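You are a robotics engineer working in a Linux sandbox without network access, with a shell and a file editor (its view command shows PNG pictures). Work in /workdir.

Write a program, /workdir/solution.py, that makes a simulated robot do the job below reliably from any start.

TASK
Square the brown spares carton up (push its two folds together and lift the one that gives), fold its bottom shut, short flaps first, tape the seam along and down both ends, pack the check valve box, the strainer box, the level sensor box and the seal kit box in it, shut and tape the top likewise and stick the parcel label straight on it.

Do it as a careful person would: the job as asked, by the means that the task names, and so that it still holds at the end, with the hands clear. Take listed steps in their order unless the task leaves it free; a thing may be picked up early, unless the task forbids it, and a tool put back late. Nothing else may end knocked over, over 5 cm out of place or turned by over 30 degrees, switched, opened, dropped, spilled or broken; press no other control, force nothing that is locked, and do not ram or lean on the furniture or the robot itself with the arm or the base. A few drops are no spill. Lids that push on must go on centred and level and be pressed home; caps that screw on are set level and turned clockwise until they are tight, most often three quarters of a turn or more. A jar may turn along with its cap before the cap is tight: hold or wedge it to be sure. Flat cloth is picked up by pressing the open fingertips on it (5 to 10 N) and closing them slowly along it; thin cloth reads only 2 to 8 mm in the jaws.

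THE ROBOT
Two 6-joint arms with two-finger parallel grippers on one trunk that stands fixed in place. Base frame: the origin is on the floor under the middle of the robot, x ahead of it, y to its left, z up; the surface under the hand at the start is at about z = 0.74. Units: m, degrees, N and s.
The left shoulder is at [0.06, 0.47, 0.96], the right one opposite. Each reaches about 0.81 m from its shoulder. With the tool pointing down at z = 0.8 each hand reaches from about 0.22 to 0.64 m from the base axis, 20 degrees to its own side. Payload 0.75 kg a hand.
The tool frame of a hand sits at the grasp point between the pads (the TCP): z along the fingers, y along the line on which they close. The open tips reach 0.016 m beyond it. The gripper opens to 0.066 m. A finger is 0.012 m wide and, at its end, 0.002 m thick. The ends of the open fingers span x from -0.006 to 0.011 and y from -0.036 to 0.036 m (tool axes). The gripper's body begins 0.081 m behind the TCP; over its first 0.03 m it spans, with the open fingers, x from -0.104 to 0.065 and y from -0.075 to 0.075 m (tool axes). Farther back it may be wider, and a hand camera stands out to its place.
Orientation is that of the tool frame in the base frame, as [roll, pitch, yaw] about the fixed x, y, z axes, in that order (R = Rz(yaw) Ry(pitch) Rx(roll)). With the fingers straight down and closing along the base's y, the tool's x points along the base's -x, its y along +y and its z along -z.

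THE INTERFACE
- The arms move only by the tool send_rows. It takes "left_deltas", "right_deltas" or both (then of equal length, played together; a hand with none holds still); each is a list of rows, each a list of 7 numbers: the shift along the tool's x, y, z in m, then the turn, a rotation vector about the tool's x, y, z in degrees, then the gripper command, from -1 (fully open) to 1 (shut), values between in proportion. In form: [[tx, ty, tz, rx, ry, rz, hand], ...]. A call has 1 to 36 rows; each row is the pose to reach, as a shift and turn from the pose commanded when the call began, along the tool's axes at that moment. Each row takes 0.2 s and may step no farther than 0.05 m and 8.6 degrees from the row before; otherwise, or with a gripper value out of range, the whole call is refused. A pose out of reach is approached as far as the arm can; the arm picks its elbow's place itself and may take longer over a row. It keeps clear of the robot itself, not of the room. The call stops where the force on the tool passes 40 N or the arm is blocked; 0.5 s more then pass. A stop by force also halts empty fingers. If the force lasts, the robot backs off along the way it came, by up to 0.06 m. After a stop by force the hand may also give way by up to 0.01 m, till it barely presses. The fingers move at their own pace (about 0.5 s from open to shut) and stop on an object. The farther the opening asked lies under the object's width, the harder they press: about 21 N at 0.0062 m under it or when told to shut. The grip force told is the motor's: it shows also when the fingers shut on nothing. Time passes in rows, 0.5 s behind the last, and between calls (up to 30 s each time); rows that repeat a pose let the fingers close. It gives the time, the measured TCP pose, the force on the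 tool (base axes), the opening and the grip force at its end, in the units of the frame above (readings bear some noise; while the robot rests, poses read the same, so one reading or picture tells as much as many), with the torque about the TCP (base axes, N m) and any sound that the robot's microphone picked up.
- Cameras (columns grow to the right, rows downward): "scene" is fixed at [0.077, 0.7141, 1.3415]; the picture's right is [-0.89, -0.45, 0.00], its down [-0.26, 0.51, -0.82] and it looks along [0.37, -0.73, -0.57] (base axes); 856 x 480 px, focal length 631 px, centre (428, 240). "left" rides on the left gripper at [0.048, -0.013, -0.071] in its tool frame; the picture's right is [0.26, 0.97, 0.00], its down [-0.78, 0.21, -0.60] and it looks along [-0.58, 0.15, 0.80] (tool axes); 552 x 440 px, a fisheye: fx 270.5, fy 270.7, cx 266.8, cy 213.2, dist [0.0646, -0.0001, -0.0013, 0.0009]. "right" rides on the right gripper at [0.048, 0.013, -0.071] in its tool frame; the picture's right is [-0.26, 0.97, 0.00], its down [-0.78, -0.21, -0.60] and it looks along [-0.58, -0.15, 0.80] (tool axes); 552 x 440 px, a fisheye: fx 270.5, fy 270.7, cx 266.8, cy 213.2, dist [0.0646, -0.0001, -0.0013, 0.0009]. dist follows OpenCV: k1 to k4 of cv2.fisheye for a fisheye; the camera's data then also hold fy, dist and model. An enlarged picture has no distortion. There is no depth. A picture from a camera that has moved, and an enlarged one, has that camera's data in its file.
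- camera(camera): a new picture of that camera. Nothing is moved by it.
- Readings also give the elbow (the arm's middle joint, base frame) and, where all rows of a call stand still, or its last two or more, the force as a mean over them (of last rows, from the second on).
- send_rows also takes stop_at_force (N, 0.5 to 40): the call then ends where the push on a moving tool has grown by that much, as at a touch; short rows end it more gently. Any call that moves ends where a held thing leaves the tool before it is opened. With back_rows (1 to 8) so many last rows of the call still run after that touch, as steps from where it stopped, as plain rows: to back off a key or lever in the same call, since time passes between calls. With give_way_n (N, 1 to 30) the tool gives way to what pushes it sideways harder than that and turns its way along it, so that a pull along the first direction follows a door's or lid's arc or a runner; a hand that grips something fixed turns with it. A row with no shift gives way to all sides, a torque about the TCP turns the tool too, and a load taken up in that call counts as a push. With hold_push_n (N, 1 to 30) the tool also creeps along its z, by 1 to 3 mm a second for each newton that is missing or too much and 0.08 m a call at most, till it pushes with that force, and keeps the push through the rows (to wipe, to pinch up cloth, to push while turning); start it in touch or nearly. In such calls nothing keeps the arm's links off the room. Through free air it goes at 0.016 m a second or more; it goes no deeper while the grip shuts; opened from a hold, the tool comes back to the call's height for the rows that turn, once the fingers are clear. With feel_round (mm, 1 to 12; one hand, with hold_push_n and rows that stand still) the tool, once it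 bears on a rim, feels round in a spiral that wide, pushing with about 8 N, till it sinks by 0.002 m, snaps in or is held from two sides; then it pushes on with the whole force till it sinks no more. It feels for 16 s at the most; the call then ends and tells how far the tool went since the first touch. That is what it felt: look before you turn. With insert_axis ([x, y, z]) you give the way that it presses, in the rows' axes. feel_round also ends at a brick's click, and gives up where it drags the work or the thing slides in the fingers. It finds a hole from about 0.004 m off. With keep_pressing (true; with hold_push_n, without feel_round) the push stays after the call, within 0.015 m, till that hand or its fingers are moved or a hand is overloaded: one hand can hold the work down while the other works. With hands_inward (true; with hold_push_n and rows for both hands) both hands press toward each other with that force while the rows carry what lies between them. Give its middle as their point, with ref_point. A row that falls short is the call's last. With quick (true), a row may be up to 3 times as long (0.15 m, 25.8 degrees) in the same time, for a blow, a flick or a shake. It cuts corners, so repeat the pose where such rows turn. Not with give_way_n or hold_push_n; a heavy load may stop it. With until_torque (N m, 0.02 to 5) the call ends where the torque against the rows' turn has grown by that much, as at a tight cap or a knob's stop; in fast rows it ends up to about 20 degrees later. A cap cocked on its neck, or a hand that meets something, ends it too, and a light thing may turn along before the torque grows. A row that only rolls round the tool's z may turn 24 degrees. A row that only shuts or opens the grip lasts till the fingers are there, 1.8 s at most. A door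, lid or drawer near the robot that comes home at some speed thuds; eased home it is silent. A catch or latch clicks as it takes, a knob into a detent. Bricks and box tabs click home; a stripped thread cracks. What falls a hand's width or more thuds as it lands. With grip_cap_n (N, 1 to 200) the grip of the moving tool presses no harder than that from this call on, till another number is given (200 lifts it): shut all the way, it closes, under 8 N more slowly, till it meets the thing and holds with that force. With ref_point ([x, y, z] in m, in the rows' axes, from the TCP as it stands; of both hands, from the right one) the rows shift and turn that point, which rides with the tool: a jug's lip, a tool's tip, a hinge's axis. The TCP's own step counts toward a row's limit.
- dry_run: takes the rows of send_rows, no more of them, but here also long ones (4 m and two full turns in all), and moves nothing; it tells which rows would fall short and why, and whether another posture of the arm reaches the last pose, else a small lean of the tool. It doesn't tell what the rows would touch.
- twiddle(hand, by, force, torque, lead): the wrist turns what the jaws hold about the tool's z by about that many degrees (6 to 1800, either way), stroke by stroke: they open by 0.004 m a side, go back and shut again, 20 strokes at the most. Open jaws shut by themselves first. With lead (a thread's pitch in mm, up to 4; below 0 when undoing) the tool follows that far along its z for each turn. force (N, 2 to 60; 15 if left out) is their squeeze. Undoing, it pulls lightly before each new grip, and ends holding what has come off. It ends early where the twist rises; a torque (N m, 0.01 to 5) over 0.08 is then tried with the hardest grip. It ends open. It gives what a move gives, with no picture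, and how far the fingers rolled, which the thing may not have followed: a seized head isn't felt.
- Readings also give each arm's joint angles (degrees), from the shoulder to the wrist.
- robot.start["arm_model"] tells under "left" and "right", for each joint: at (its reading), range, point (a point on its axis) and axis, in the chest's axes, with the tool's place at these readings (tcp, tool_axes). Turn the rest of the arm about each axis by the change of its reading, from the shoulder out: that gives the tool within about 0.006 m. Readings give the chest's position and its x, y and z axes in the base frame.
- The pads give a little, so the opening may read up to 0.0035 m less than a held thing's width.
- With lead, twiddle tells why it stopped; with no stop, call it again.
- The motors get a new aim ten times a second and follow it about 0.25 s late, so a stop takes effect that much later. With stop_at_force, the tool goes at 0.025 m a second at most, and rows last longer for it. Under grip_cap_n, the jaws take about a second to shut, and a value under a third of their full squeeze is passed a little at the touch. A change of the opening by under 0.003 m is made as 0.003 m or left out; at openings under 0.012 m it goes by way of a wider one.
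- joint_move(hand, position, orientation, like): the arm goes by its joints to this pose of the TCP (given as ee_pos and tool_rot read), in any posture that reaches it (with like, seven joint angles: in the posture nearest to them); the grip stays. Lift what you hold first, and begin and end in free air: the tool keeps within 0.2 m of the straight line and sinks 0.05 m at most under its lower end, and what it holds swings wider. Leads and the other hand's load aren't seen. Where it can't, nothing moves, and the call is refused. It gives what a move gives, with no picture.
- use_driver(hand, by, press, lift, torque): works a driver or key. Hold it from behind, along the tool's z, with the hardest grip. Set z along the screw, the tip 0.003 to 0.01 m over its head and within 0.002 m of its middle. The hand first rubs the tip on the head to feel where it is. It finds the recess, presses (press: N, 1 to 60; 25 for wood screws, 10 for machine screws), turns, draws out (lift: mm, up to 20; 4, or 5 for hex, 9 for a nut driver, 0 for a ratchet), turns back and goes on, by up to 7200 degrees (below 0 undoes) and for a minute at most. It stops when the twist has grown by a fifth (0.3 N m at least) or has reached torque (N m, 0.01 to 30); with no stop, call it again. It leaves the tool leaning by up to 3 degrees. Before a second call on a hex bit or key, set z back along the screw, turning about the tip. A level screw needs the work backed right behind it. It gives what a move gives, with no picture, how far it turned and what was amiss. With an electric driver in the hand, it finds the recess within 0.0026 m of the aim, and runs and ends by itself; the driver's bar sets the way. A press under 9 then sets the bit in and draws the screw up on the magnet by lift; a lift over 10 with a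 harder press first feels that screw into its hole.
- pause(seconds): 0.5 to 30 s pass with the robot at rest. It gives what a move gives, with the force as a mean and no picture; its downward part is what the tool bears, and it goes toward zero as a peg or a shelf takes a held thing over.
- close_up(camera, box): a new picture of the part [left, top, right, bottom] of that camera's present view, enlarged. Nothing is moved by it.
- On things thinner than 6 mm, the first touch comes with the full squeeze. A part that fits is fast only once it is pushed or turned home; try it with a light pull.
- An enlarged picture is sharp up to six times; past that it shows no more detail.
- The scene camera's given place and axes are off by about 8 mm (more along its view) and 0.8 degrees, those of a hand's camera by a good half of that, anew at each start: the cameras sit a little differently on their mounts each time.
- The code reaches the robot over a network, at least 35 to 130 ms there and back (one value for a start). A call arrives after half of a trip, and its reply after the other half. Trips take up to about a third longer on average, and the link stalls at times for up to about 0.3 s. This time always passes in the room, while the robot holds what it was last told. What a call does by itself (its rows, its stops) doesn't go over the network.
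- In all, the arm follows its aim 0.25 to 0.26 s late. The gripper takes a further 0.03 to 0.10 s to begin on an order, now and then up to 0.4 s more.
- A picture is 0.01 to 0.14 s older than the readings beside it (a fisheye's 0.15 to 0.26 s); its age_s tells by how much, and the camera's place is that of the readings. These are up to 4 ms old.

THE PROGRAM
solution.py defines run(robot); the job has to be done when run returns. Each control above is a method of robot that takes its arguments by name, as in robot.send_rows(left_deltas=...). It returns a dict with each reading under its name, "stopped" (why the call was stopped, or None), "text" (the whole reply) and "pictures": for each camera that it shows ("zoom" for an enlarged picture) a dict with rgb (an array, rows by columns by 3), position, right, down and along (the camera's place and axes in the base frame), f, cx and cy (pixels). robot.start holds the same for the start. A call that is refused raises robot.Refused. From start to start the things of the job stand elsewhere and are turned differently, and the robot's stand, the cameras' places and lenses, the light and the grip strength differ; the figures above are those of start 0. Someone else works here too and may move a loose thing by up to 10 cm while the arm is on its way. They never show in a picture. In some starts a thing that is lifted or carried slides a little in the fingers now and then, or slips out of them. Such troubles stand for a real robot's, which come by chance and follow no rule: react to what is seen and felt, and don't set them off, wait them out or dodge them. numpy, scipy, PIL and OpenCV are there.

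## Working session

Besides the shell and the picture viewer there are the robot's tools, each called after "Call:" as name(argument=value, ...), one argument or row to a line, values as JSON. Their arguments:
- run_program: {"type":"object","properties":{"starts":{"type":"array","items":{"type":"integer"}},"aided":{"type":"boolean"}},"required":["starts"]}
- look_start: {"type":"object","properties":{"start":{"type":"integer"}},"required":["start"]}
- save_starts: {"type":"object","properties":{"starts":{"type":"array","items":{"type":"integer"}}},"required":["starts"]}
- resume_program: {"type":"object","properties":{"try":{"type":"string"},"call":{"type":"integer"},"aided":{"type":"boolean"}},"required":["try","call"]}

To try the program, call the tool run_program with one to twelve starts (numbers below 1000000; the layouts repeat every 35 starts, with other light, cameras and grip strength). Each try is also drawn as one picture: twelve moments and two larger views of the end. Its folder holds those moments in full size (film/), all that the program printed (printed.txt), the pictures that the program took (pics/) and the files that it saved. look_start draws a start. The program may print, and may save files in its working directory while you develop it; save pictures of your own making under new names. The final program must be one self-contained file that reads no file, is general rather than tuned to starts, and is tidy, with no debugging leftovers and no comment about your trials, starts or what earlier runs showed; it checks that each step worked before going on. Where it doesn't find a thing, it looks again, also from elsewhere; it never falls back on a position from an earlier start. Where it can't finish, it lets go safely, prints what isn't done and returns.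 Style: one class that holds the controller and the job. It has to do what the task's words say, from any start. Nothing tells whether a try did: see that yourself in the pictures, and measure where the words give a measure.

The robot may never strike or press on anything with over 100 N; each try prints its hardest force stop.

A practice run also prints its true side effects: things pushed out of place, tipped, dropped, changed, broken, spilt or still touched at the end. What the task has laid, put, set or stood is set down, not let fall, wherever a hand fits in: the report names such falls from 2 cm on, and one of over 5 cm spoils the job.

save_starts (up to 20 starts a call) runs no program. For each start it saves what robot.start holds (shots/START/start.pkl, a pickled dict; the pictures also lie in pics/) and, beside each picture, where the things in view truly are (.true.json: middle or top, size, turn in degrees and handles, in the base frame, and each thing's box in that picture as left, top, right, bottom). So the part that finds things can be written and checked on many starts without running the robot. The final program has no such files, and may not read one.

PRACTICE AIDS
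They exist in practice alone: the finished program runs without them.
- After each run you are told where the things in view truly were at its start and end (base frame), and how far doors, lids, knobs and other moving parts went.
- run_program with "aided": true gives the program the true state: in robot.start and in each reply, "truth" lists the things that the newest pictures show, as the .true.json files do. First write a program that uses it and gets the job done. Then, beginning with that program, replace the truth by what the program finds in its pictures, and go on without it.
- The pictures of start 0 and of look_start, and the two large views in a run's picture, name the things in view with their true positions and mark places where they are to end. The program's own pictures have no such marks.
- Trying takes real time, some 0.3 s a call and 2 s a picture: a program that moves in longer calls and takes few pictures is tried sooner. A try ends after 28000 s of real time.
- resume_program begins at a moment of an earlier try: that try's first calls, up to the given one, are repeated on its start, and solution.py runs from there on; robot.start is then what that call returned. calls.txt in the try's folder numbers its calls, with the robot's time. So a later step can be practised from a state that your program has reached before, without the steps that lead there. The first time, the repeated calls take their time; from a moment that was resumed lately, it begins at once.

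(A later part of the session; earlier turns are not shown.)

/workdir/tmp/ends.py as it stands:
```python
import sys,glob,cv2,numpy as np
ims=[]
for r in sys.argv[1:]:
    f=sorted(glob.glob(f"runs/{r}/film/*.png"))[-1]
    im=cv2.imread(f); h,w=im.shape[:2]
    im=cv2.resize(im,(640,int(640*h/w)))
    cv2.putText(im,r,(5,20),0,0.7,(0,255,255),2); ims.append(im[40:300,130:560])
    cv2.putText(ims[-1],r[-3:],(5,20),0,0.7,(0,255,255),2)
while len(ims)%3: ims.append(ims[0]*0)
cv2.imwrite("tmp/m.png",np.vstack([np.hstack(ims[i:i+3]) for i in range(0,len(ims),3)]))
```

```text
truly, at the start (base frame, m): brown spares carton middle [0.406, -0.07, 0.742], turned -73.0 degrees; check valve box middle [0.335, 0.16, 0.757], turned -4.0 degrees; brown spares carton inside top [0.365, -0.082, 0.818], turned -73.0 degrees; strainer box middle [0.612, 0.248, 0.76], turned 17.0 degrees; level sensor box middle [0.473, 0.134, 0.755], turned -106.0 degrees; seal kit box middle [0.361, 0.284, 0.754], turned -109.0 degrees; parcel label middle [0.608, 0.125, 0.815], turned -96.0 degrees; brown spares carton left bottom flap middle [0.317, -0.06, 0.748], turned to 0.0 degrees (shut 90.0, open 0.0); brown spares carton front bottom flap middle [0.323, -0.095, 0.742], turned to 0.0 degrees (shut 90.0, open 0.0); label feeder middle [0.634, 0.122, 0.777], turned -96.0 degrees; brown spares carton left wall middle [0.396, -0.037, 0.748], turned to 2.0 degrees (shut 90.0, open 0.0); brown spares carton back bottom flap middle [0.366, -0.239, 0.751], turned to 0.0 degrees (shut 90.0, open 0.0); brown spares carton left top flap middle [0.474, -0.013, 0.748], turned to 0.0 degrees (shut 90.0, open 0.0); brown spares carton back wall middle [0.448, -0.214, 0.751], turned to 178.0 degrees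 (shut 90.0, open 0.0); brown spares carton right bottom flap middle [0.38, -0.271, 0.744], turned to -0.0 degrees (shut 90.0, open 0.0); brown spares carton front top flap middle [0.488, -0.045, 0.742], turned to 0.0 degrees (shut 90.0, open 0.0)
truly, at the end (base frame, m): brown spares carton middle [0.294, -0.209, 0.864], turned -58.0 degrees; check valve box middle [0.487, 0.178, 0.757], turned 12.0 degrees; brown spares carton inside top [0.359, -0.168, 0.906], turned -58.0 degrees; strainer box middle [0.612, 0.248, 0.76], turned 17.0 degrees; level sensor box middle [0.525, 0.416, 0.755], turned -146.0 degrees; seal kit box middle [0.361, 0.284, 0.754], turned -109.0 degrees; parcel label middle [0.608, 0.125, 0.815], turned -96.0 degrees; brown spares carton right bottom flap middle [0.4, -0.232, 0.909], turned to 88.6 degrees (shut 90.0, open 0.0); brown spares carton front bottom flap middle [0.32, -0.193, 0.935], turned to 53.1 degrees (shut 90.0, open 0.0); brown spares carton right wall middle [0.42, -0.265, 0.864], turned to 88.0 degrees (shut 90.0, open 0.0); blue tape gun middle [0.404, -0.432, 0.789], turned 60.0 degrees; brown spares carton back bottom flap middle [0.401, -0.148, 0.935], turned to 53.1 degrees (shut 90.0, open 0.0)
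truly, parts that move: brown spares carton left bottom flap turns from 90 (shut) to 0 (open) degrees: 0 at the start, 0 to 145.7 on the way, 88.6 at the end; brown spares carton front bottom flap turns from 90 (shut) to 0 (open) degrees: 0 at the start, 0 to 90.3 on the way, 53.1 at the end; brown spares carton left wall turns from 90 (shut) to 0 (open) degrees: 2 at the start, 2 to 135 on the way, 88 at the end; brown spares carton back bottom flap turns from 90 (shut) to 0 (open) degrees: 0 at the start, -13.5 to 90.3 on the way, 53.1 at the end; brown spares carton left top flap turns from 90 (shut) to 0 (open) degrees: 0 at the start, 0 to 0 on the way, -0 at the end; brown spares carton back wall turns from 90 (shut) to 0 (open) degrees: 178 at the start, 45 to 178 on the way, 92 at the end; brown spares carton right bottom flap turns from 90 (shut) to 0 (open) degrees: -0 at the start, -0 to 142.1 on the way, 88.6 at the end; brown spares carton front top flap turns from 90 (shut) to 0 (open) degrees: 0 at the start, 0 to 1.3 on the way, 0.3 at the end
Done: find the things.
Done: square the carton up.
Done: stand it bottom up.
Done: fold the bottom's short flaps.
Trouble: stopped in row 10 (right hand): the held thing left the tool; the commanded pose is now the measured one.
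Trouble: the right hand cannot work at [ 0.351 -0.511  0.887].
Trouble: the gun is nowhere to be seen.
Trouble: the gun is nowhere to be seen.
Trouble: the gun is nowhere to be seen.
Trouble: the gun is nowhere to be seen.
Not done: shut and tape the bottom, put the tape gun aside, lay the carton on its side, stand it upright, open it wide, pack the boxes, fold the top's short flaps, shut and tape the top, stick the label on, put the tape gun back.

start 219: the program ran to its end; ended at 1246 s after 527 calls; force stops 0; side effects: none; picture: runs/081_start219/film.png
truly, at the start (base frame, m): brown spares carton middle [0.377, -0.136, 0.742], turned -101.0 degrees; check valve box middle [0.291, 0.046, 0.757], turned -83.0 degrees; brown spares carton inside top [0.336, -0.128, 0.818], turned -101.0 degrees; strainer box middle [0.302, 0.269, 0.76], turned -172.0 degrees; level sensor box middle [0.419, 0.047, 0.755], turned -157.0 degrees; seal kit box middle [0.338, 0.166, 0.754], turned 152.0 degrees; parcel label middle [0.611, 0.139, 0.815], turned -94.0 degrees; brown spares carton left wall middle [0.383, -0.101, 0.748], turned to 2.0 degrees (shut 90.0, open 0.0); brown spares carton back wall middle [0.349, -0.283, 0.751], turned to 178.0 degrees (shut 90.0, open 0.0); brown spares carton front top flap middle [0.462, -0.152, 0.742], turned to 0.0 degrees (shut 90.0, open 0.0); brown spares carton left top flap middle [0.464, -0.117, 0.748], turned to 0.0 degrees (shut 90.0, open 0.0); brown spares carton back top flap middle [0.434, -0.299, 0.751], turned to 0.0 degrees (shut 90.0, open 0.0); brown spares carton front bottom flap middle [0.292, -0.12, 0.742], turned to 0.0 degrees (shut 90.0, open 0.0); brown spares carton left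 bottom flap middle [0.302, -0.086, 0.748], turned to 0.0 degrees (shut 90.0, open 0.0); brown spares carton back bottom flap middle [0.264, -0.267, 0.751], turned to 0.0 degrees (shut 90.0, open 0.0); brown spares carton right wall middle [0.343, -0.318, 0.744], turned to 2.0 degrees (shut 90.0, open 0.0)
truly, at the end (base frame, m): brown spares carton middle [0.441, -0.17, 0.79], turned -53.0 degrees; parcel label middle [0.392, -0.199, 0.84], turned -142.0 degrees; brown spares carton right top flap middle [0.425, -0.276, 0.834], turned to 90.0 degrees (shut 90.0, open 0.0); brown spares carton back top flap middle [0.35, -0.241, 0.838], turned to 90.0 degrees (shut 90.0, open 0.0); blue tape gun middle [0.415, -0.5, 0.769], turned 18.0 degrees; brown spares carton right wall middle [0.448, -0.306, 0.79], turned to 89.1 degrees (shut 90.0, open 0.0); brown spares carton back wall middle [0.32, -0.264, 0.79], turned to 90.9 degrees (shut 90.0, open 0.0)
truly, parts that move: brown spares carton left wall turns from 90 (shut) to 0 (open) degrees: 2 at the start, 2 to 135 on the way, 89.1 at the end; brown spares carton back wall turns from 90 (shut) to 0 (open) degrees: 178 at the start, 45 to 178 on the way, 90.9 at the end; brown spares carton front top flap turns from 90 (shut) to 0 (open) degrees: 0 at the start, -69.1 to 90.3 on the way, 90.3 at the end; brown spares carton left top flap turns from 90 (shut) to 0 (open) degrees: 0 at the start, 0 to 142.9 on the way, 90 at the end; brown spares carton back top flap turns from 90 (shut) to 0 (open) degrees: 0 at the start, -70.6 to 90.3 on the way, 90 at the end; brown spares carton front bottom flap turns from 90 (shut) to 0 (open) degrees: 0 at the start, 0 to 90.4 on the way, 90 at the end; brown spares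 carton left bottom flap turns from 90 (shut) to 0 (open) degrees: 0 at the start, 0 to 145.1 on the way, 89.7 at the end; brown spares carton back bottom flap turns from 90 (shut) to 0 (open) degrees: 0 at the start, -12.8 to 90.3 on the way, 90 at the end
Done: find the things.
Done: square the carton up.
Done: stand it bottom up.
Done: fold the bottom's short flaps.
Trouble: the tape gun does not sit right in the hand.
Done: shut and tape the bottom.
Done: put the tape gun aside.
Done: lay the carton on its side.
Done: stand it upright.
Done: open it wide.
Done: pack the boxes.
Done: fold the top's short flaps.
Done: shut and tape the top.
Done: stick the label on.
Done: put the tape gun back.

start 220: the program ran to its end; ended at 1188 s after 516 calls; force stops 0; side effects: none; picture: runs/081_start220/film.png
truly, at the start (base frame, m): brown spares carton middle [0.414, -0.162, 0.742], turned -87.0 degrees; check valve box middle [0.314, 0.261, 0.757], turned 28.0 degrees; brown spares carton inside top [0.372, -0.165, 0.818], turned -87.0 degrees; strainer box middle [0.261, 0.108, 0.76], turned -146.0 degrees; level sensor box middle [0.372, 0.105, 0.755], turned 45.0 degrees; seal kit box middle [0.475, 0.076, 0.754], turned 72.0 degrees; parcel label middle [0.591, 0.129, 0.815], turned -111.0 degrees; brown spares carton left bottom flap middle [0.329, -0.132, 0.748], turned to 0.0 degrees (shut 90.0, open 0.0); brown spares carton front bottom flap middle [0.328, -0.167, 0.742], turned to 0.0 degrees (shut 90.0, open 0.0); brown spares carton left wall middle [0.412, -0.127, 0.748], turned to 2.0 degrees (shut 90.0, open 0.0); brown spares carton back bottom flap middle [0.336, -0.317, 0.751], turned to 0.0 degrees (shut 90.0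, open 0.0); brown spares carton left top flap middle [0.494, -0.123, 0.748], turned to 0.0 degrees (shut 90.0, open 0.0); brown spares carton back wall middle [0.422, -0.312, 0.751], turned to 178.0 degrees (shut 90.0, open 0.0); brown spares carton front top flap middle [0.5, -0.157, 0.742], turned to 0.0 degrees (shut 90.0, open 0.0); brown spares carton right bottom flap middle [0.342, -0.352, 0.744], turned to -0.0 degrees (shut 90.0, open 0.0); brown spares carton right wall middle [0.424, -0.347, 0.744], turned to 2.0 degrees (shut 90.0, open 0.0)
truly, at the end (base frame, m): brown spares carton middle [0.447, -0.174, 0.79], turned -52.0 degrees; parcel label middle [0.402, -0.202, 0.84], turned -142.0 degrees; brown spares carton right top flap middle [0.433, -0.281, 0.834], turned to 90.0 degrees (shut 90.0, open 0.0); brown spares carton back top flap middle [0.358, -0.248, 0.838], turned to 90.0 degrees (shut 90.0, open 0.0); brown spares carton right wall middle [0.457, -0.311, 0.79], turned to 89.2 degrees (shut 90.0, open 0.0); brown spares carton back wall middle [0.328, -0.271, 0.79], turned to 90.8 degrees (shut 90.0, open 0.0); blue tape gun middle [0.5, -0.538, 0.769], turned 7.0 degrees
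truly, parts that move: brown spares carton left bottom flap turns from 90 (shut) to 0 (open) degrees: 0 at the start, 0 to 143 on the way, 89.7 at the end; brown spares carton front bottom flap turns from 90 (shut) to 0 (open) degrees: 0 at the start, -2.3 to 90.3 on the way, 90 at the end; brown spares carton left wall turns from 90 (shut) to 0 (open) degrees: 2 at the start, 2 to 135 on the way, 89.2 at the end; brown spares carton back bottom flap turns from 90 (shut) to 0 (open) degrees: 0 at the start, -14.5 to 90.3 on the way, 90 at the end; brown spares carton left top flap turns from 90 (shut) to 0 (open) degrees: 0 at the start, 0 to 142.2 on the way, 90 at the end; brown spares carton back wall turns from 90 (shut) to 0 (open) degrees: 178 at the start, 45 to 178 on the way, 90.8 at the end; brown spares carton front top flap turns from 90 (shut) to 0 (open) degrees: 0 at the start, -73.4 to 90.3 on the way, 90.3 at the end; brown spares carton right bottom flap turns from 90 (shut) to 0 (open) degrees: -0 at the start, -0 to 143.5 on the way, 89.7 at the end
Done: find the things.
Done: square the carton up.
Done: stand it bottom up.
Done: fold the bottom's short flaps.
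Done: shut and tape the bottom.
Done: put the tape gun aside.
Done: lay the carton on its side.
Done: stand it upright.
Done: open it wide.
Done: pack the boxes.
Done: fold the top's short flaps.
Done: shut and tape the top.
Done: stick the label on.
Done: put the tape gun back.

start 225: the program ran to its end; ended at 1236 s after 529 calls; force stops 0; side effects: none; picture: runs/081_start225/film.png
truly, at the start (base frame, m): brown spares carton middle [0.532, -0.138, 0.742], turned -93.0 degrees; check valve box middle [0.343, -0.013, 0.757], turned -154.0 degrees; brown spares carton inside top [0.49, -0.136, 0.818], turned -93.0 degrees; strainer box middle [0.408, 0.089, 0.76], turned 13.0 degrees; level sensor box middle [0.506, 0.102, 0.755], turned -96.0 degrees; seal kit box middle [0.356, 0.27, 0.754], turned 72.0 degrees; parcel label middle [0.609, 0.097, 0.815], turned -80.0 degrees; brown spares carton left bottom flap middle [0.452, -0.099, 0.748], turned to 0.0 degrees (shut 90.0, open 0.0); brown spares carton front bottom flap middle [0.446, -0.134, 0.742], turned to 0.0 degrees (shut 90.0, open 0.0); label feeder middle [0.634, 0.102, 0.777], turned -80.0 degrees; brown spares carton back bottom flap middle [0.439, -0.283, 0.751], turned to 0.0 degrees (shut 90.0, open 0.0); brown spares carton left wall middle [0.534, -0.103, 0.748], turned to 2.0 degrees (shut 90.0, open 0.0); brown spares carton right bottom flap middle [0.441, -0.319, 0.744], turned to -0.0 degrees (shut 90.0, open 0.0); brown spares carton back wall middle [0.525, -0.287, 0.751], turned to 178.0 degrees (shut 90.0, open 0.0); brown spares carton right wall middle [0.523, -0.323, 0.744], turned to 2.0 degrees (shut 90.0, open 0.0); brown spares carton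 left top flap middle [0.616, -0.106, 0.748], turned to 0.0 degrees (shut 90.0, open 0.0)
truly, at the end (base frame, m): brown spares carton middle [0.435, -0.177, 0.79], turned -55.0 degrees; parcel label middle [0.387, -0.202, 0.84], turned -143.0 degrees; brown spares carton right top flap middle [0.415, -0.283, 0.834], turned to 90.0 degrees (shut 90.0, open 0.0); brown spares carton back top flap middle [0.342, -0.245, 0.838], turned to 90.1 degrees (shut 90.0, open 0.0); brown spares carton right wall middle [0.437, -0.314, 0.79], turned to 89.3 degrees (shut 90.0, open 0.0); brown spares carton back wall middle [0.31, -0.267, 0.79], turned to 90.7 degrees (shut 90.0, open 0.0); blue tape gun middle [0.506, -0.508, 0.769], turned 25.0 degrees; brown spares carton front top flap middle [0.404, -0.199, 0.838], turned to 90.3 degrees (shut 90.0, open 0.0)
truly, parts that move: brown spares carton left bottom flap turns from 90 (shut) to 0 (open) degrees: 0 at the start, 0 to 145.7 on the way, 89.7 at the end; brown spares carton front bottom flap turns from 90 (shut) to 0 (open) degrees: 0 at the start, -0.7 to 90.3 on the way, 90 at the end; brown spares carton back bottom flap turns from 90 (shut) to 0 (open) degrees: 0 at the start, -14 to 90.3 on the way, 90 at the end; brown spares carton left wall turns from 90 (shut) to 0 (open) degrees: 2 at the start, 2 to 135 on the way, 89.3 at the end; brown spares carton right bottom flap turns from 90 (shut) to 0 (open) degrees: -0 at the start, -0 to 145.6 on the way, 89.7 at the end; brown spares carton back wall turns from 90 (shut) to 0 (open) degrees: 178 at the start, 45 to 178 on the way, 90.7 at the end; brown spares carton right wall turns from 90 (shut) to 0 (open) degrees: 2 at the start, 2 to 135 on the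 way, 89.3 at the end; brown spares carton left top flap turns from 90 (shut) to 0 (open) degrees: 0 at the start, 0 to 148.5 on the way, 90 at the end
Done: find the things.
Done: square the carton up.
Done: stand it bottom up.
Done: fold the bottom's short flaps.
Done: shut and tape the bottom.
Done: put the tape gun aside.
Done: lay the carton on its side.
Done: stand it upright.
Done: open it wide.
Done: pack the boxes.
Done: fold the top's short flaps.
Done: shut and tape the top.
Done: stick the label on.
Done: put the tape gun back.

start 229: the program ran to its end; ended at 1281 s after 564 calls; force stops 0; side effects: none; picture: runs/081_start229/film.png
truly, at the start (base frame, m): check valve box middle [0.399, 0.026, 0.757], turned 174.0 degrees; brown spares carton inside top [0.468, -0.125, 0.818], turned -90.0 degrees; strainer box middle [0.384, 0.181, 0.76], turned 132.0 degrees; level sensor box middle [0.559, 0.066, 0.755], turned -58.0 degrees; seal kit box middle [0.53, 0.169, 0.754], turned -127.0 degrees; parcel label middle [0.66, 0.13, 0.815], turned -90.0 degrees; brown spares carton back bottom flap middle [0.424, -0.275, 0.751], turned to 0.0 degrees (shut 90.0, open 0.0); brown spares carton front bottom flap middle [0.424, -0.125, 0.742], turned to 0.0 degrees (shut 90.0, open 0.0); brown spares carton left bottom flap middle [0.428, -0.09, 0.748], turned to 0.0 degrees (shut 90.0, open 0.0); brown spares carton right bottom flap middle [0.428, -0.31, 0.744], turned to -0.0 degrees (shut 90.0, open 0.0); brown spares carton back wall middle [0.51, -0.275, 0.751], turned to 178.0 degrees (shut 90.0, open 0.0); brown spares carton left wall middle [0.51, -0.09, 0.748], turned to 2.0 degrees (shut 90.0, open 0.0); brown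 spares carton right wall middle [0.51, -0.31, 0.744], turned to 2.0 degrees (shut 90.0, open 0.0); brown spares carton back top flap middle [0.596, -0.275, 0.751], turned to 0.0 degrees (shut 90.0, open 0.0); brown spares carton front top flap middle [0.596, -0.125, 0.742], turned to 0.0 degrees (shut 90.0, open 0.0); brown spares carton left top flap middle [0.592, -0.09, 0.748], turned to 0.0 degrees (shut 90.0, open 0.0)
truly, at the end (base frame, m): brown spares carton middle [0.463, -0.169, 0.79], turned -55.0 degrees; parcel label middle [0.417, -0.196, 0.84], turned -144.0 degrees; brown spares carton right top flap middle [0.443, -0.275, 0.834], turned to 90.0 degrees (shut 90.0, open 0.0); brown spares carton back top flap middle [0.37, -0.238, 0.838], turned to 90.1 degrees (shut 90.0, open 0.0); brown spares carton right wall middle [0.465, -0.306, 0.79], turned to 88.9 degrees (shut 90.0, open 0.0); brown spares carton back wall middle [0.339, -0.26, 0.79], turned to 91.1 degrees (shut 90.0, open 0.0)
truly, parts that move: brown spares carton back bottom flap turns from 90 (shut) to 0 (open) degrees: 0 at the start, -14.2 to 90.3 on the way, 90 at the end; brown spares carton front bottom flap turns from 90 (shut) to 0 (open) degrees: 0 at the start, -1 to 90.3 on the way, 90 at the end; brown spares carton left bottom flap turns from 90 (shut) to 0 (open) degrees: 0 at the start, 0 to 143.5 on the way, 89.7 at the end; brown spares carton right bottom flap turns from 90 (shut) to 0 (open) degrees: -0 at the start, -0 to 144.3 on the way, 89.7 at the end; brown spares carton back wall turns from 90 (shut) to 0 (open) degrees: 178 at the start, 45 to 178 on the way, 91.1 at the end; brown spares carton left wall turns from 90 (shut) to 0 (open) degrees: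 2 at the start, 2 to 135 on the way, 88.9 at the end; brown spares carton right wall turns from 90 (shut) to 0 (open) degrees: 2 at the start, 2 to 135 on the way, 88.9 at the end; brown spares carton back top flap turns from 90 (shut) to 0 (open) degrees: 0 at the start, -74 to 90.3 on the way, 90.1 at the end
Done: find the things.
Done: square the carton up.
Done: stand it bottom up.
Done: fold the bottom's short flaps.
Done: shut and tape the bottom.
Done: put the tape gun aside.
Done: lay the carton on its side.
Done: stand it upright.
Done: open it wide.
Done: pack the boxes.
Done: fold the top's short flaps.
Done: shut and tape the top.
Done: stick the label on.
Done: put the tape gun back.

start 231: the program ran to its end; ended at 1220 s after 522 calls; force stops 0; side effects: none; picture: runs/081_start231/film.png
truly, at the start (base frame, m): brown spares carton middle [0.488, -0.055, 0.742], turned -91.0 degrees; check valve box middle [0.398, 0.332, 0.757], turned -56.0 degrees; brown spares carton inside top [0.446, -0.054, 0.818], turned -91.0 degrees; strainer box middle [0.331, 0.2, 0.76], turned -121.0 degrees; level sensor box middle [0.417, 0.093, 0.755], turned -175.0 degrees; seal kit box middle [0.466, 0.237, 0.754], turned -45.0 degrees; parcel label middle [0.56, 0.18, 0.815], turned -90.0 degrees; brown spares carton left bottom flap middle [0.406, -0.018, 0.748], turned to 0.0 degrees (shut 90.0, open 0.0); brown spares carton front bottom flap middle [0.401, -0.053, 0.742], turned to 0.0 degrees (shut 90.0, open 0.0); brown spares carton back bottom flap middle [0.398, -0.203, 0.751], turned to 0.0 degrees (shut 90.0, open 0.0); brown spares carton right bottom flap middle [0.401, -0.238, 0.744], turned to -0.0 degrees (shut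 90.0, open 0.0); brown spares carton left wall middle [0.489, -0.02, 0.748], turned to 2.0 degrees (shut 90.0, open 0.0); brown spares carton back wall middle [0.484, -0.205, 0.751], turned to 178.0 degrees (shut 90.0, open 0.0); label feeder middle [0.586, 0.18, 0.777], turned -90.0 degrees; brown spares carton right wall middle [0.483, -0.24, 0.744], turned to 2.0 degrees (shut 90.0, open 0.0); brown spares carton left top flap middle [0.571, -0.022, 0.748], turned to 0.0 degrees (shut 90.0, open 0.0)
truly, at the end (base frame, m): brown spares carton middle [0.44, -0.17, 0.79], turned -53.0 degrees; parcel label middle [0.394, -0.197, 0.84], turned -142.0 degrees; brown spares carton right top flap middle [0.423, -0.276, 0.834], turned to 90.0 degrees (shut 90.0, open 0.0); brown spares carton back top flap middle [0.349, -0.241, 0.838], turned to 90.0 degrees (shut 90.0, open 0.0); blue tape gun middle [0.43, -0.463, 0.769], turned 16.0 degrees; brown spares carton right wall middle [0.446, -0.307, 0.79], turned to 89.2 degrees (shut 90.0, open 0.0); brown spares carton back wall middle [0.318, -0.264, 0.79], turned to 90.8 degrees (shut 90.0, open 0.0)
truly, parts that move: brown spares carton left bottom flap turns from 90 (shut) to 0 (open) degrees: 0 at the start, 0 to 144.5 on the way, 89.7 at the end; brown spares carton front bottom flap turns from 90 (shut) to 0 (open) degrees: 0 at the start, -0.9 to 90.3 on the way, 90 at the end; brown spares carton back bottom flap turns from 90 (shut) to 0 (open) degrees: 0 at the start, -11.8 to 90.4 on the way, 90 at the end; brown spares carton right bottom flap turns from 90 (shut) to 0 (open) degrees: -0 at the start, -0 to 149.4 on the way, 89.7 at the end; brown spares carton left wall turns from 90 (shut)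 to 0 (open) degrees: 2 at the start, 2 to 135 on the way, 89.2 at the end; brown spares carton back wall turns from 90 (shut) to 0 (open) degrees: 178 at the start, 45 to 178 on the way, 90.8 at the end; brown spares carton right wall turns from 90 (shut) to 0 (open) degrees: 2 at the start, 2 to 135 on the way, 89.2 at the end; brown spares carton left top flap turns from 90 (shut) to 0 (open) degrees: 0 at the start, 0 to 145.5 on the way, 90 at the end
Done: find the things.
Done: square the carton up.
Done: stand it bottom up.
Done: fold the bottom's short flaps.
Done: shut and tape the bottom.
Done: put the tape gun aside.
Done: lay the carton on its side.
Done: stand it upright.
Done: open it wide.
Done: pack the boxes.
Done: fold the top's short flaps.
Done: shut and tape the top.
Done: stick the label on.
Done: put the tape gun back.

start 237: the program ran to its end; ended at 1187 s after 501 calls; force stops 0; side effects: none; picture: runs/081_start237/film.png
truly, at the start (base frame, m): check valve box middle [0.296, 0.051, 0.757], turned 126.0 degrees; brown spares carton inside top [0.408, -0.105, 0.818], turned -105.0 degrees; strainer box middle [0.328, 0.285, 0.76], turned -150.0 degrees; level sensor box middle [0.49, 0.291, 0.755], turned 99.0 degrees; seal kit box middle [0.397, 0.208, 0.754], turned 167.0 degrees; parcel label middle [0.517, 0.115, 0.815], turned -89.0 degrees; brown spares carton back bottom flap middle [0.326, -0.238, 0.751], turned to 0.0 degrees (shut 90.0, open 0.0); brown spares carton back wall middle [0.409, -0.261, 0.751], turned to 178.0 degrees (shut 90.0, open 0.0); brown spares carton front bottom flap middle [0.365, -0.094, 0.742], turned to 0.0 degrees (shut 90.0, open 0.0); brown spares carton left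 bottom flap middle [0.378, -0.061, 0.748], turned to 0.0 degrees (shut 90.0, open 0.0); brown spares carton left wall middle [0.458, -0.083, 0.748], turned to 2.0 degrees (shut 90.0, open 0.0); brown spares carton right bottom flap middle [0.32, -0.273, 0.744], turned to -0.0 degrees (shut 90.0, open 0.0); brown spares carton right wall middle [0.4, -0.295, 0.744], turned to 2.0 degrees (shut 90.0, open 0.0); brown spares carton back top flap middle [0.492, -0.284, 0.751], turned to 0.0 degrees (shut 90.0, open 0.0); brown spares carton front top flap middle [0.532, -0.139, 0.742], turned to 0.0 degrees (shut 90.0, open 0.0); brown spares carton left top flap middle [0.537, -0.105, 0.748], turned to 0.0 degrees (shut 90.0, open 0.0)
truly, at the end (base frame, m): brown spares carton middle [0.449, -0.184, 0.79], turned -56.0 degrees; parcel label middle [0.4, -0.21, 0.84], turned -145.0 degrees; brown spares carton right top flap middle [0.427, -0.289, 0.834], turned to 90.0 degrees (shut 90.0, open 0.0); brown spares carton back top flap middle [0.355, -0.25, 0.838], turned to 89.9 degrees (shut 90.0, open 0.0); brown spares carton right wall middle [0.449, -0.32, 0.79], turned to 89.3 degrees (shut 90.0, open 0.0); brown spares carton back wall middle [0.323, -0.272, 0.79], turned to 90.7 degrees (shut 90.0, open 0.0); blue tape gun middle [0.514, -0.466, 0.769], turned 28.0 degrees; brown spares carton front top flap middle [0.417, -0.205, 0.838], turned to 90.3 degrees (shut 90.0, open 0.0)
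truly, parts that move: brown spares carton back bottom flap turns from 90 (shut) to 0 (open) degrees: 0 at the start, -16.2 to 90.3 on the way, 90 at the end; brown spares carton back wall turns from 90 (shut) to 0 (open) degrees: 178 at the start, 45 to 178 on the way, 90.7 at the end; brown spares carton front bottom flap turns from 90 (shut) to 0 (open) degrees: 0 at the start, 0 to 90.3 on the way, 90 at the end; brown spares carton left bottom flap turns from 90 (shut) to 0 (open) degrees: 0 at the start, 0 to 143.8 on the way, 89.7 at the end; brown spares carton left wall turns from 90 (shut) to 0 (open) degrees: 2 at the start, 2 to 135 on the way, 89.3 at the end; brown spares carton right bottom flap turns from 90 (shut) to 0 (open) degrees: -0 at the start, -0 to 146.8 on the way, 89.7 at the end; brown spares carton right wall turns from 90 (shut) to 0 (open) degrees: 2 at the start, 2 to 135 on the way, 89.3 at the end; brown spares carton back top flap turns from 90 (shut) to 0 (open) degrees: 0 at the start, -70.4 to 90.3 on the way, 89.9 at the end
Done: find the things.
Done: square the carton up.
Done: stand it bottom up.
Done: fold the bottom's short flaps.
Done: shut and tape the bottom.
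Done: put the tape gun aside.
Done: lay the carton on its side.
Done: stand it upright.
Done: open it wide.
Done: pack the boxes.
Done: fold the top's short flaps.
Done: shut and tape the top.
Done: stick the label on.
Done: put the tape gun back.

start 251: the program ran to its end; ended at 1252 s after 511 calls; force stops 0; side effects: none; picture: runs/081_start251/film.png
truly, at the start (base frame, m): brown spares carton middle [0.383, -0.119, 0.742], turned -56.0 degrees; check valve box middle [0.303, 0.163, 0.757], turned 92.0 degrees; brown spares carton inside top [0.348, -0.142, 0.818], turned -56.0 degrees; strainer box middle [0.279, 0.297, 0.76], turned -156.0 degrees; level sensor box middle [0.407, 0.147, 0.755], turned -46.0 degrees; seal kit box middle [0.396, 0.346, 0.754], turned 78.0 degrees; parcel label middle [0.575, 0.236, 0.815], turned -97.0 degrees; brown spares carton left wall middle [0.363, -0.09, 0.748], turned to 2.0 degrees (shut 90.0, open 0.0); brown spares carton left bottom flap middle [0.295, -0.136, 0.748], turned to 0.0 degrees (shut 90.0, open 0.0); brown spares carton left top flap middle [0.431, -0.044, 0.748], turned to 0.0 degrees (shut 90.0, open 0.0); brown spares carton front bottom flap middle [0.311, -0.167, 0.742], turned to 0.0 degrees (shut 90.0, open 0.0); brown spares carton front top flap middle [0.454, -0.071, 0.742], turned to 0.0 degrees (shut 90.0, open 0.0); label feeder middle [0.601, 0.233, 0.777], turned -97.0 degrees; brown spares carton back wall middle [0.466, -0.243, 0.751], turned to 178.0 degrees (shut 90.0, open 0.0); brown spares carton back bottom flap middle [0.395, -0.292, 0.751], turned to 0.0 degrees (shut 90.0, open 0.0); brown spares carton back top flap middle [0.538, -0.195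, 0.751], turned to 0.0 degrees (shut 90.0, open 0.0)
truly, at the end (base frame, m): brown spares carton middle [0.432, -0.175, 0.79], turned -53.0 degrees; parcel label middle [0.387, -0.201, 0.84], turned -142.0 degrees; brown spares carton right top flap middle [0.415, -0.281, 0.834], turned to 90.0 degrees (shut 90.0, open 0.0); brown spares carton back top flap middle [0.34, -0.245, 0.838], turned to 90.0 degrees (shut 90.0, open 0.0); brown spares carton right wall middle [0.438, -0.311, 0.79], turned to 89.3 degrees (shut 90.0, open 0.0); brown spares carton back wall middle [0.31, -0.268, 0.79], turned to 90.7 degrees (shut 90.0, open 0.0)
truly, parts that move: brown spares carton left wall turns from 90 (shut) to 0 (open) degrees: 2 at the start, 2 to 135 on the way, 89.3 at the end; brown spares carton left bottom flap turns from 90 (shut) to 0 (open) degrees: 0 at the start, 0 to 144.8 on the way, 89.7 at the end; brown spares carton left top flap turns from 90 (shut) to 0 (open) degrees: 0 at the start, 0 to 144.9 on the way, 90 at the end; brown spares carton front bottom flap turns from 90 (shut) to 0 (open) degrees: 0 at the start, -1.1 to 90.3 on the way, 90 at the end; brown spares carton front top flap turns from 90 (shut) to 0 (open) degrees: 0 at the start, -70.8 to 90.3 on the way, 90.3 at the end; brown spares carton back wall turns from 90 (shut) to 0 (open) degrees: 178 at the start, 45 to 178 on the way, 90.7 at the end; brown spares carton back bottom flap turns from 90 (shut) to 0 (open) degrees: 0 at the start, -15.4 to 90.4 on the way, 90 at the end; brown spares carton back top flap turns from 90 (shut) to 0 (open) degrees: 0 at the start, -71.8 to 90.3 on the way, 90 at the end
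Done: find the things.
Done: square the carton up.
Done: stand it bottom up.
Done: fold the bottom's short flaps.
Done: shut and tape the bottom.
Done: put the tape gun aside.
Done: lay the carton on its side.
Done: stand it upright.
Done: open it wide.
Done: pack the boxes.
Done: fold the top's short flaps.
Done: shut and tape the top.
Done: stick the label on.
Done: put the tape gun back.

start 268: the program ran to its end; ended at 1261 s after 544 calls; force stops 0; side effects: none; picture: runs/081_start268/film.png
truly, at the start (base frame, m): brown spares carton middle [0.405, -0.04, 0.742], turned -64.0 degrees; check valve box middle [0.358, 0.155, 0.757], turned -171.0 degrees; brown spares carton inside top [0.367, -0.059, 0.818], turned -64.0 degrees; strainer box middle [0.351, 0.339, 0.76], turned 135.0 degrees; level sensor box middle [0.503, 0.153, 0.755], turned 116.0 degrees; seal kit box middle [0.496, 0.264, 0.754], turned -13.0 degrees; parcel label middle [0.639, 0.232, 0.815], turned -75.0 degrees; brown spares carton left bottom flap middle [0.315, -0.046, 0.748], turned to 0.0 degrees (shut 90.0, open 0.0); brown spares carton front bottom flap middle [0.327, -0.079, 0.742], turned to 0.0 degrees (shut 90.0, open 0.0); brown spares carton left wall middle [0.389, -0.009, 0.748], turned to 2.0 degrees (shut 90.0, open 0.0); brown spares carton back bottom flap middle [0.394, -0.213, 0.751], turned to 0.0 degrees (shut 90.0, open 0.0); label feeder middle [0.664, 0.239, 0.777], turned -75.0 degrees; brown spares carton back wall middle [0.471, -0.175, 0.751], turned to 178.0 degrees (shut 90.0, open 0.0); brown spares carton right bottom flap middle [0.413, -0.243, 0.744], turned to -0.0 degrees (shut 90.0, open 0.0); brown spares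 carton left top flap middle [0.463, 0.028, 0.748], turned to 0.0 degrees (shut 90.0, open 0.0); brown spares carton front top flap middle [0.482, -0.002, 0.742], turned to 0.0 degrees (shut 90.0, open 0.0)
truly, at the end (base frame, m): brown spares carton middle [0.448, -0.179, 0.79], turned -54.0 degrees; parcel label middle [0.4, -0.206, 0.84], turned -144.0 degrees; brown spares carton right top flap middle [0.429, -0.284, 0.834], turned to 90.0 degrees (shut 90.0, open 0.0); brown spares carton back top flap middle [0.355, -0.247, 0.838], turned to 90.0 degrees (shut 90.0, open 0.0); brown spares carton right wall middle [0.451, -0.315, 0.79], turned to 89.8 degrees (shut 90.0, open 0.0); brown spares carton back wall middle [0.324, -0.269, 0.79], turned to 90.2 degrees (shut 90.0, open 0.0)
truly, parts that move: brown spares carton left bottom flap turns from 90 (shut) to 0 (open) degrees: 0 at the start, 0 to 147.1 on the way, 89.7 at the end; brown spares carton front bottom flap turns from 90 (shut) to 0 (open) degrees: 0 at the start, -1.3 to 90.3 on the way, 90 at the end; brown spares carton left wall turns from 90 (shut) to 0 (open) degrees: 2 at the start, 2 to 135 on the way, 89.8 at the end; brown spares carton back bottom flap turns from 90 (shut) to 0 (open) degrees: 0 at the start, -13.6 to 90.3 on the way, 90 at the end; brown spares carton back wall turns from 90 (shut) to 0 (open) degrees: 178 at the start, 45 to 178 on the way, 90.2 at the end; brown spares carton right bottom flap turns from 90 (shut) to 0 (open) degrees: -0 at the start, -0 to 143.9 on the way, 89.7 at the end; brown spares carton left top flap turns from 90 (shut) to 0 (open) degrees: 0 at the start, 0 to 148.7 on the way, 90 at the end; brown spares carton front top flap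 turns from 90 (shut) to 0 (open) degrees: 0 at the start, -71.4 to 90.3 on the way, 90.3 at the end
Done: find the things.
Trouble: the check valve is no longer where it was.
Done: square the carton up.
Done: stand it bottom up.
Done: fold the bottom's short flaps.
Done: shut and tape the bottom.
Done: put the tape gun aside.
Done: lay the carton on its side.
Done: stand it upright.
Done: open it wide.
Done: pack the boxes.
Done: fold the top's short flaps.
Done: shut and tape the top.
Done: stick the label on.
Done: put the tape gun back.
```

```bash
cd /workdir; cmp solution.py runs/081_start268/solution.py && echo "solution.py is the tested build"; export OMP_NUM_THREADS=1
python3 tmp/ends.py 081_start210 081_start212 081_start215 081_start219 081_start220 081_start225 081_start229 081_start231 081_start237 081_start251 081_start268; cp tmp/m.png tmp/ends81.png
grep camera runs/081_start215/calls.txt | tail -9 | tr '\n' ';'; echo; cat src/65_label.py
```

```text
solution.py is the tested build
531 1245.8 s camera;533 1252.8 s camera;535 1256.4 s camera;537 1259.5 s camera;540 1270.2 s camera;579 1339.4 s camera;581 1341.5 s camera;583 1345.7 s camera;585 1346.9 s camera;

    # ---- the label

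    def peel_label(self):
        """Peels the label off its feeder by the free end."""

        def pinch(hand, back=0.0, rise=0.0, swing=0):
            place = (LABEL[1] / 2 - 0.017 + back, 0, rise)
            return self.things["label"] @ tool_at(place, leaning(70, swing), (0, 0, TIP))

        way = [(0.06, 0.05), (0.035,), (), (0, 0.02), (0.02, 0.09)]
        pinch = self.line_up("label", pinch, way, {"left": 0.022}, [{"swing": swing} for swing in (0, -20, -40)])
        self.glide(left=pinch("left", *way[1]), step=0.012)
        self.settle("left")
        self.glide(left=pinch("left"), step=0.005)
        self.settle("left")
        self.jaws(left=0)
        self.glide(left=[pinch("left", *station) for station in way[3:]], step=0.005)
        self.hold("left", "peeled label", inv(self.things["label"]) @ pinch("left"),
                  [(-LABEL[1] / 2, y, z) for y in (-0.038, 0.038) for z in (-0.06, 0.02)])

    def on_lid(self, x, y, yaw):
        return self.carton @ pose((x, y, SHUT["top"]), rz(yaw))

    def stick_label(self):
        """Lays the label on the carton along the seam, pins it down, lets go of it and presses it on."""
        if not self.holding["left"]:
            self.park("right")
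            self.peel_label()
        spot = self.on_lid(*LABEL_SPOT)

        def pinch(rise, back=0.0):
            return spot @ pose((back, 0, rise)) @ self.held["left"]

        def fingers(x, y, z):
            return spot @ tool_at((x, y, z), leaning(8, 90, "under"), (0.002, 0, TIP))

        def dab(x, y, force):
            self.glide(right=fingers(x, y, 0.012), pushes=pressing(0))
            self.glide(right=fingers(x, y, 0), step=0.004, pushes=pressing(force))

        self.approach("left", [pinch(0.1), pinch(0)])
        self.glide(left=pinch(0.06), step=0.01)
        self.settle("left")
        self.glide(left=pinch(0.025), step=0.005)
        self.glide(left=pinch(0.007), step=0.004)
        self.settle("left")
        self.unload("left")
        self.approach("right", [fingers(-0.008, 0, 0.08), fingers(-0.008, 0, 0)], gap=0.03)
        self.glide(right=fingers(-0.008, 0, 0.03))
        self.settle("right")
        dab(-0.008, 0, 12)
        self.jaws(left=0.008)
        self.glide(left=[pinch(0.006, 0.03), pinch(0.01, 0.06)], step=0.004)
        self.glide(left=pinch(0.08, 0.1))
        for x, y in ((0.031, 0), (0.031, 0.023), (-0.031, 0.023), (-0.031, -0.023), (0.031, -0.023)):
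            self.back_off("right", UP * 0.015)
            dab(x, y, 7)
        self.back_off("right", UP * 0.06)

    def is_labelled(self):
        """Whether the label lies on the carton's top. Notes if it is askew, as that cannot be mended."""
        if self.holding["left"]:
            return False
        views = self.inspect("carton", *SIDE)
        (_, _, yaw), met, _ = fit(lambda *spot: placed(self.on_lid(*spot), label_shape()), LABEL_SPOT,
                                  (0.02, 0.02, 8), views, (24, 12, 6, 3))
        if met > 0.4 and abs(yaw) > 7:
            self.flaws.append(f"the label is askew by {abs(yaw):.0f} degrees")
        return met > 0.4
```

View /workdir/tmp/ends81.png

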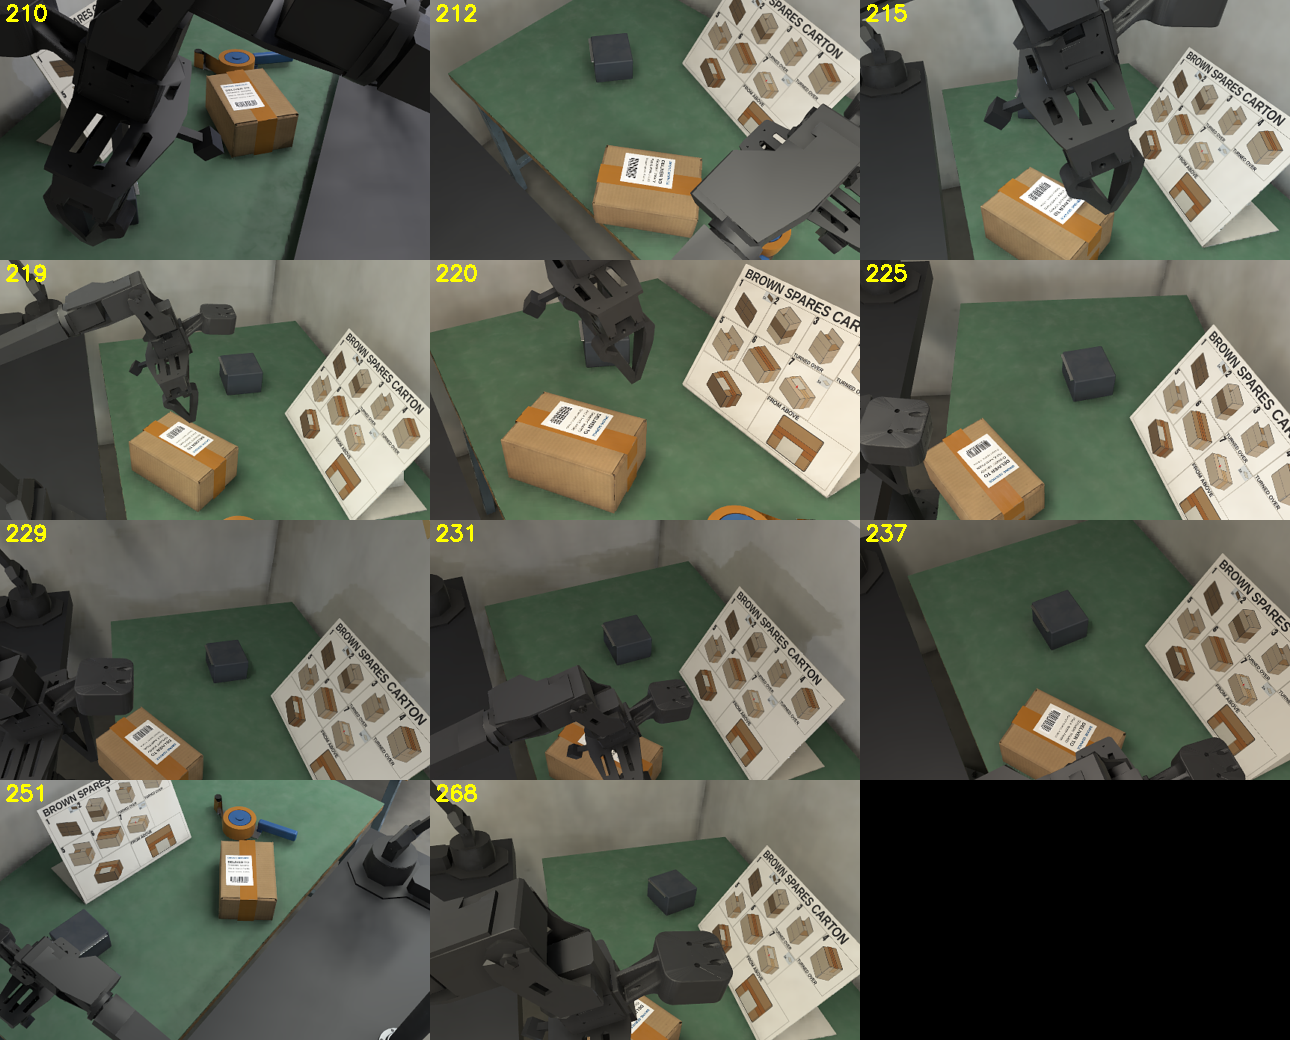

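View /workdir/runs/081_start217/film.png

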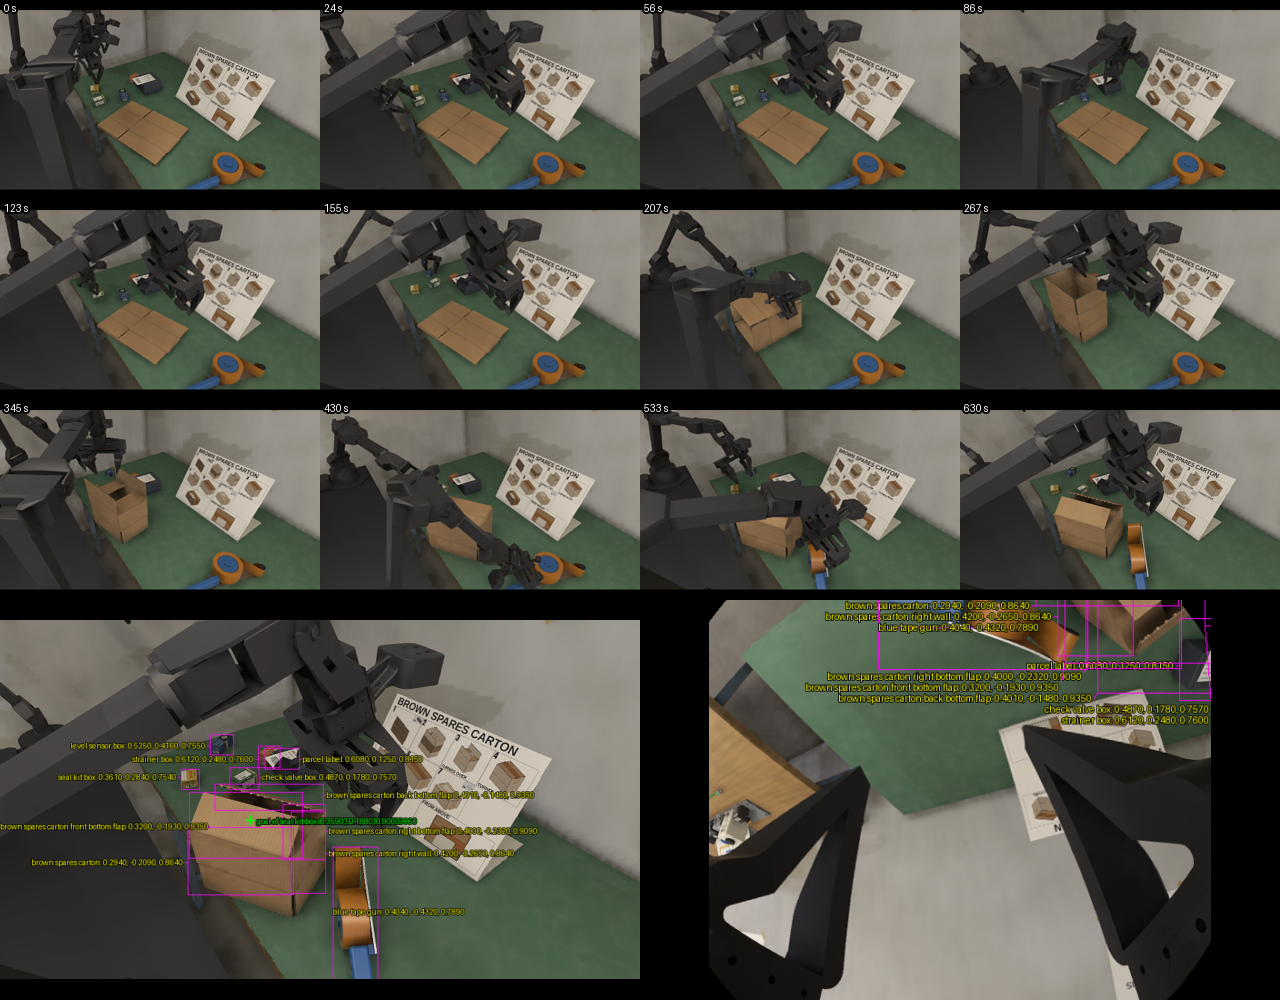

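```bash
cd /workdir && cmp solution.py old/final_1355.py && echo same && timeout 60 ./pm 081_start215 2 1.2 579 581; ls -la tmp/m.png
```

```text
same
-rw-r--r-- 1 agent agent 1129337 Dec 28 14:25 tmp/m.png
```

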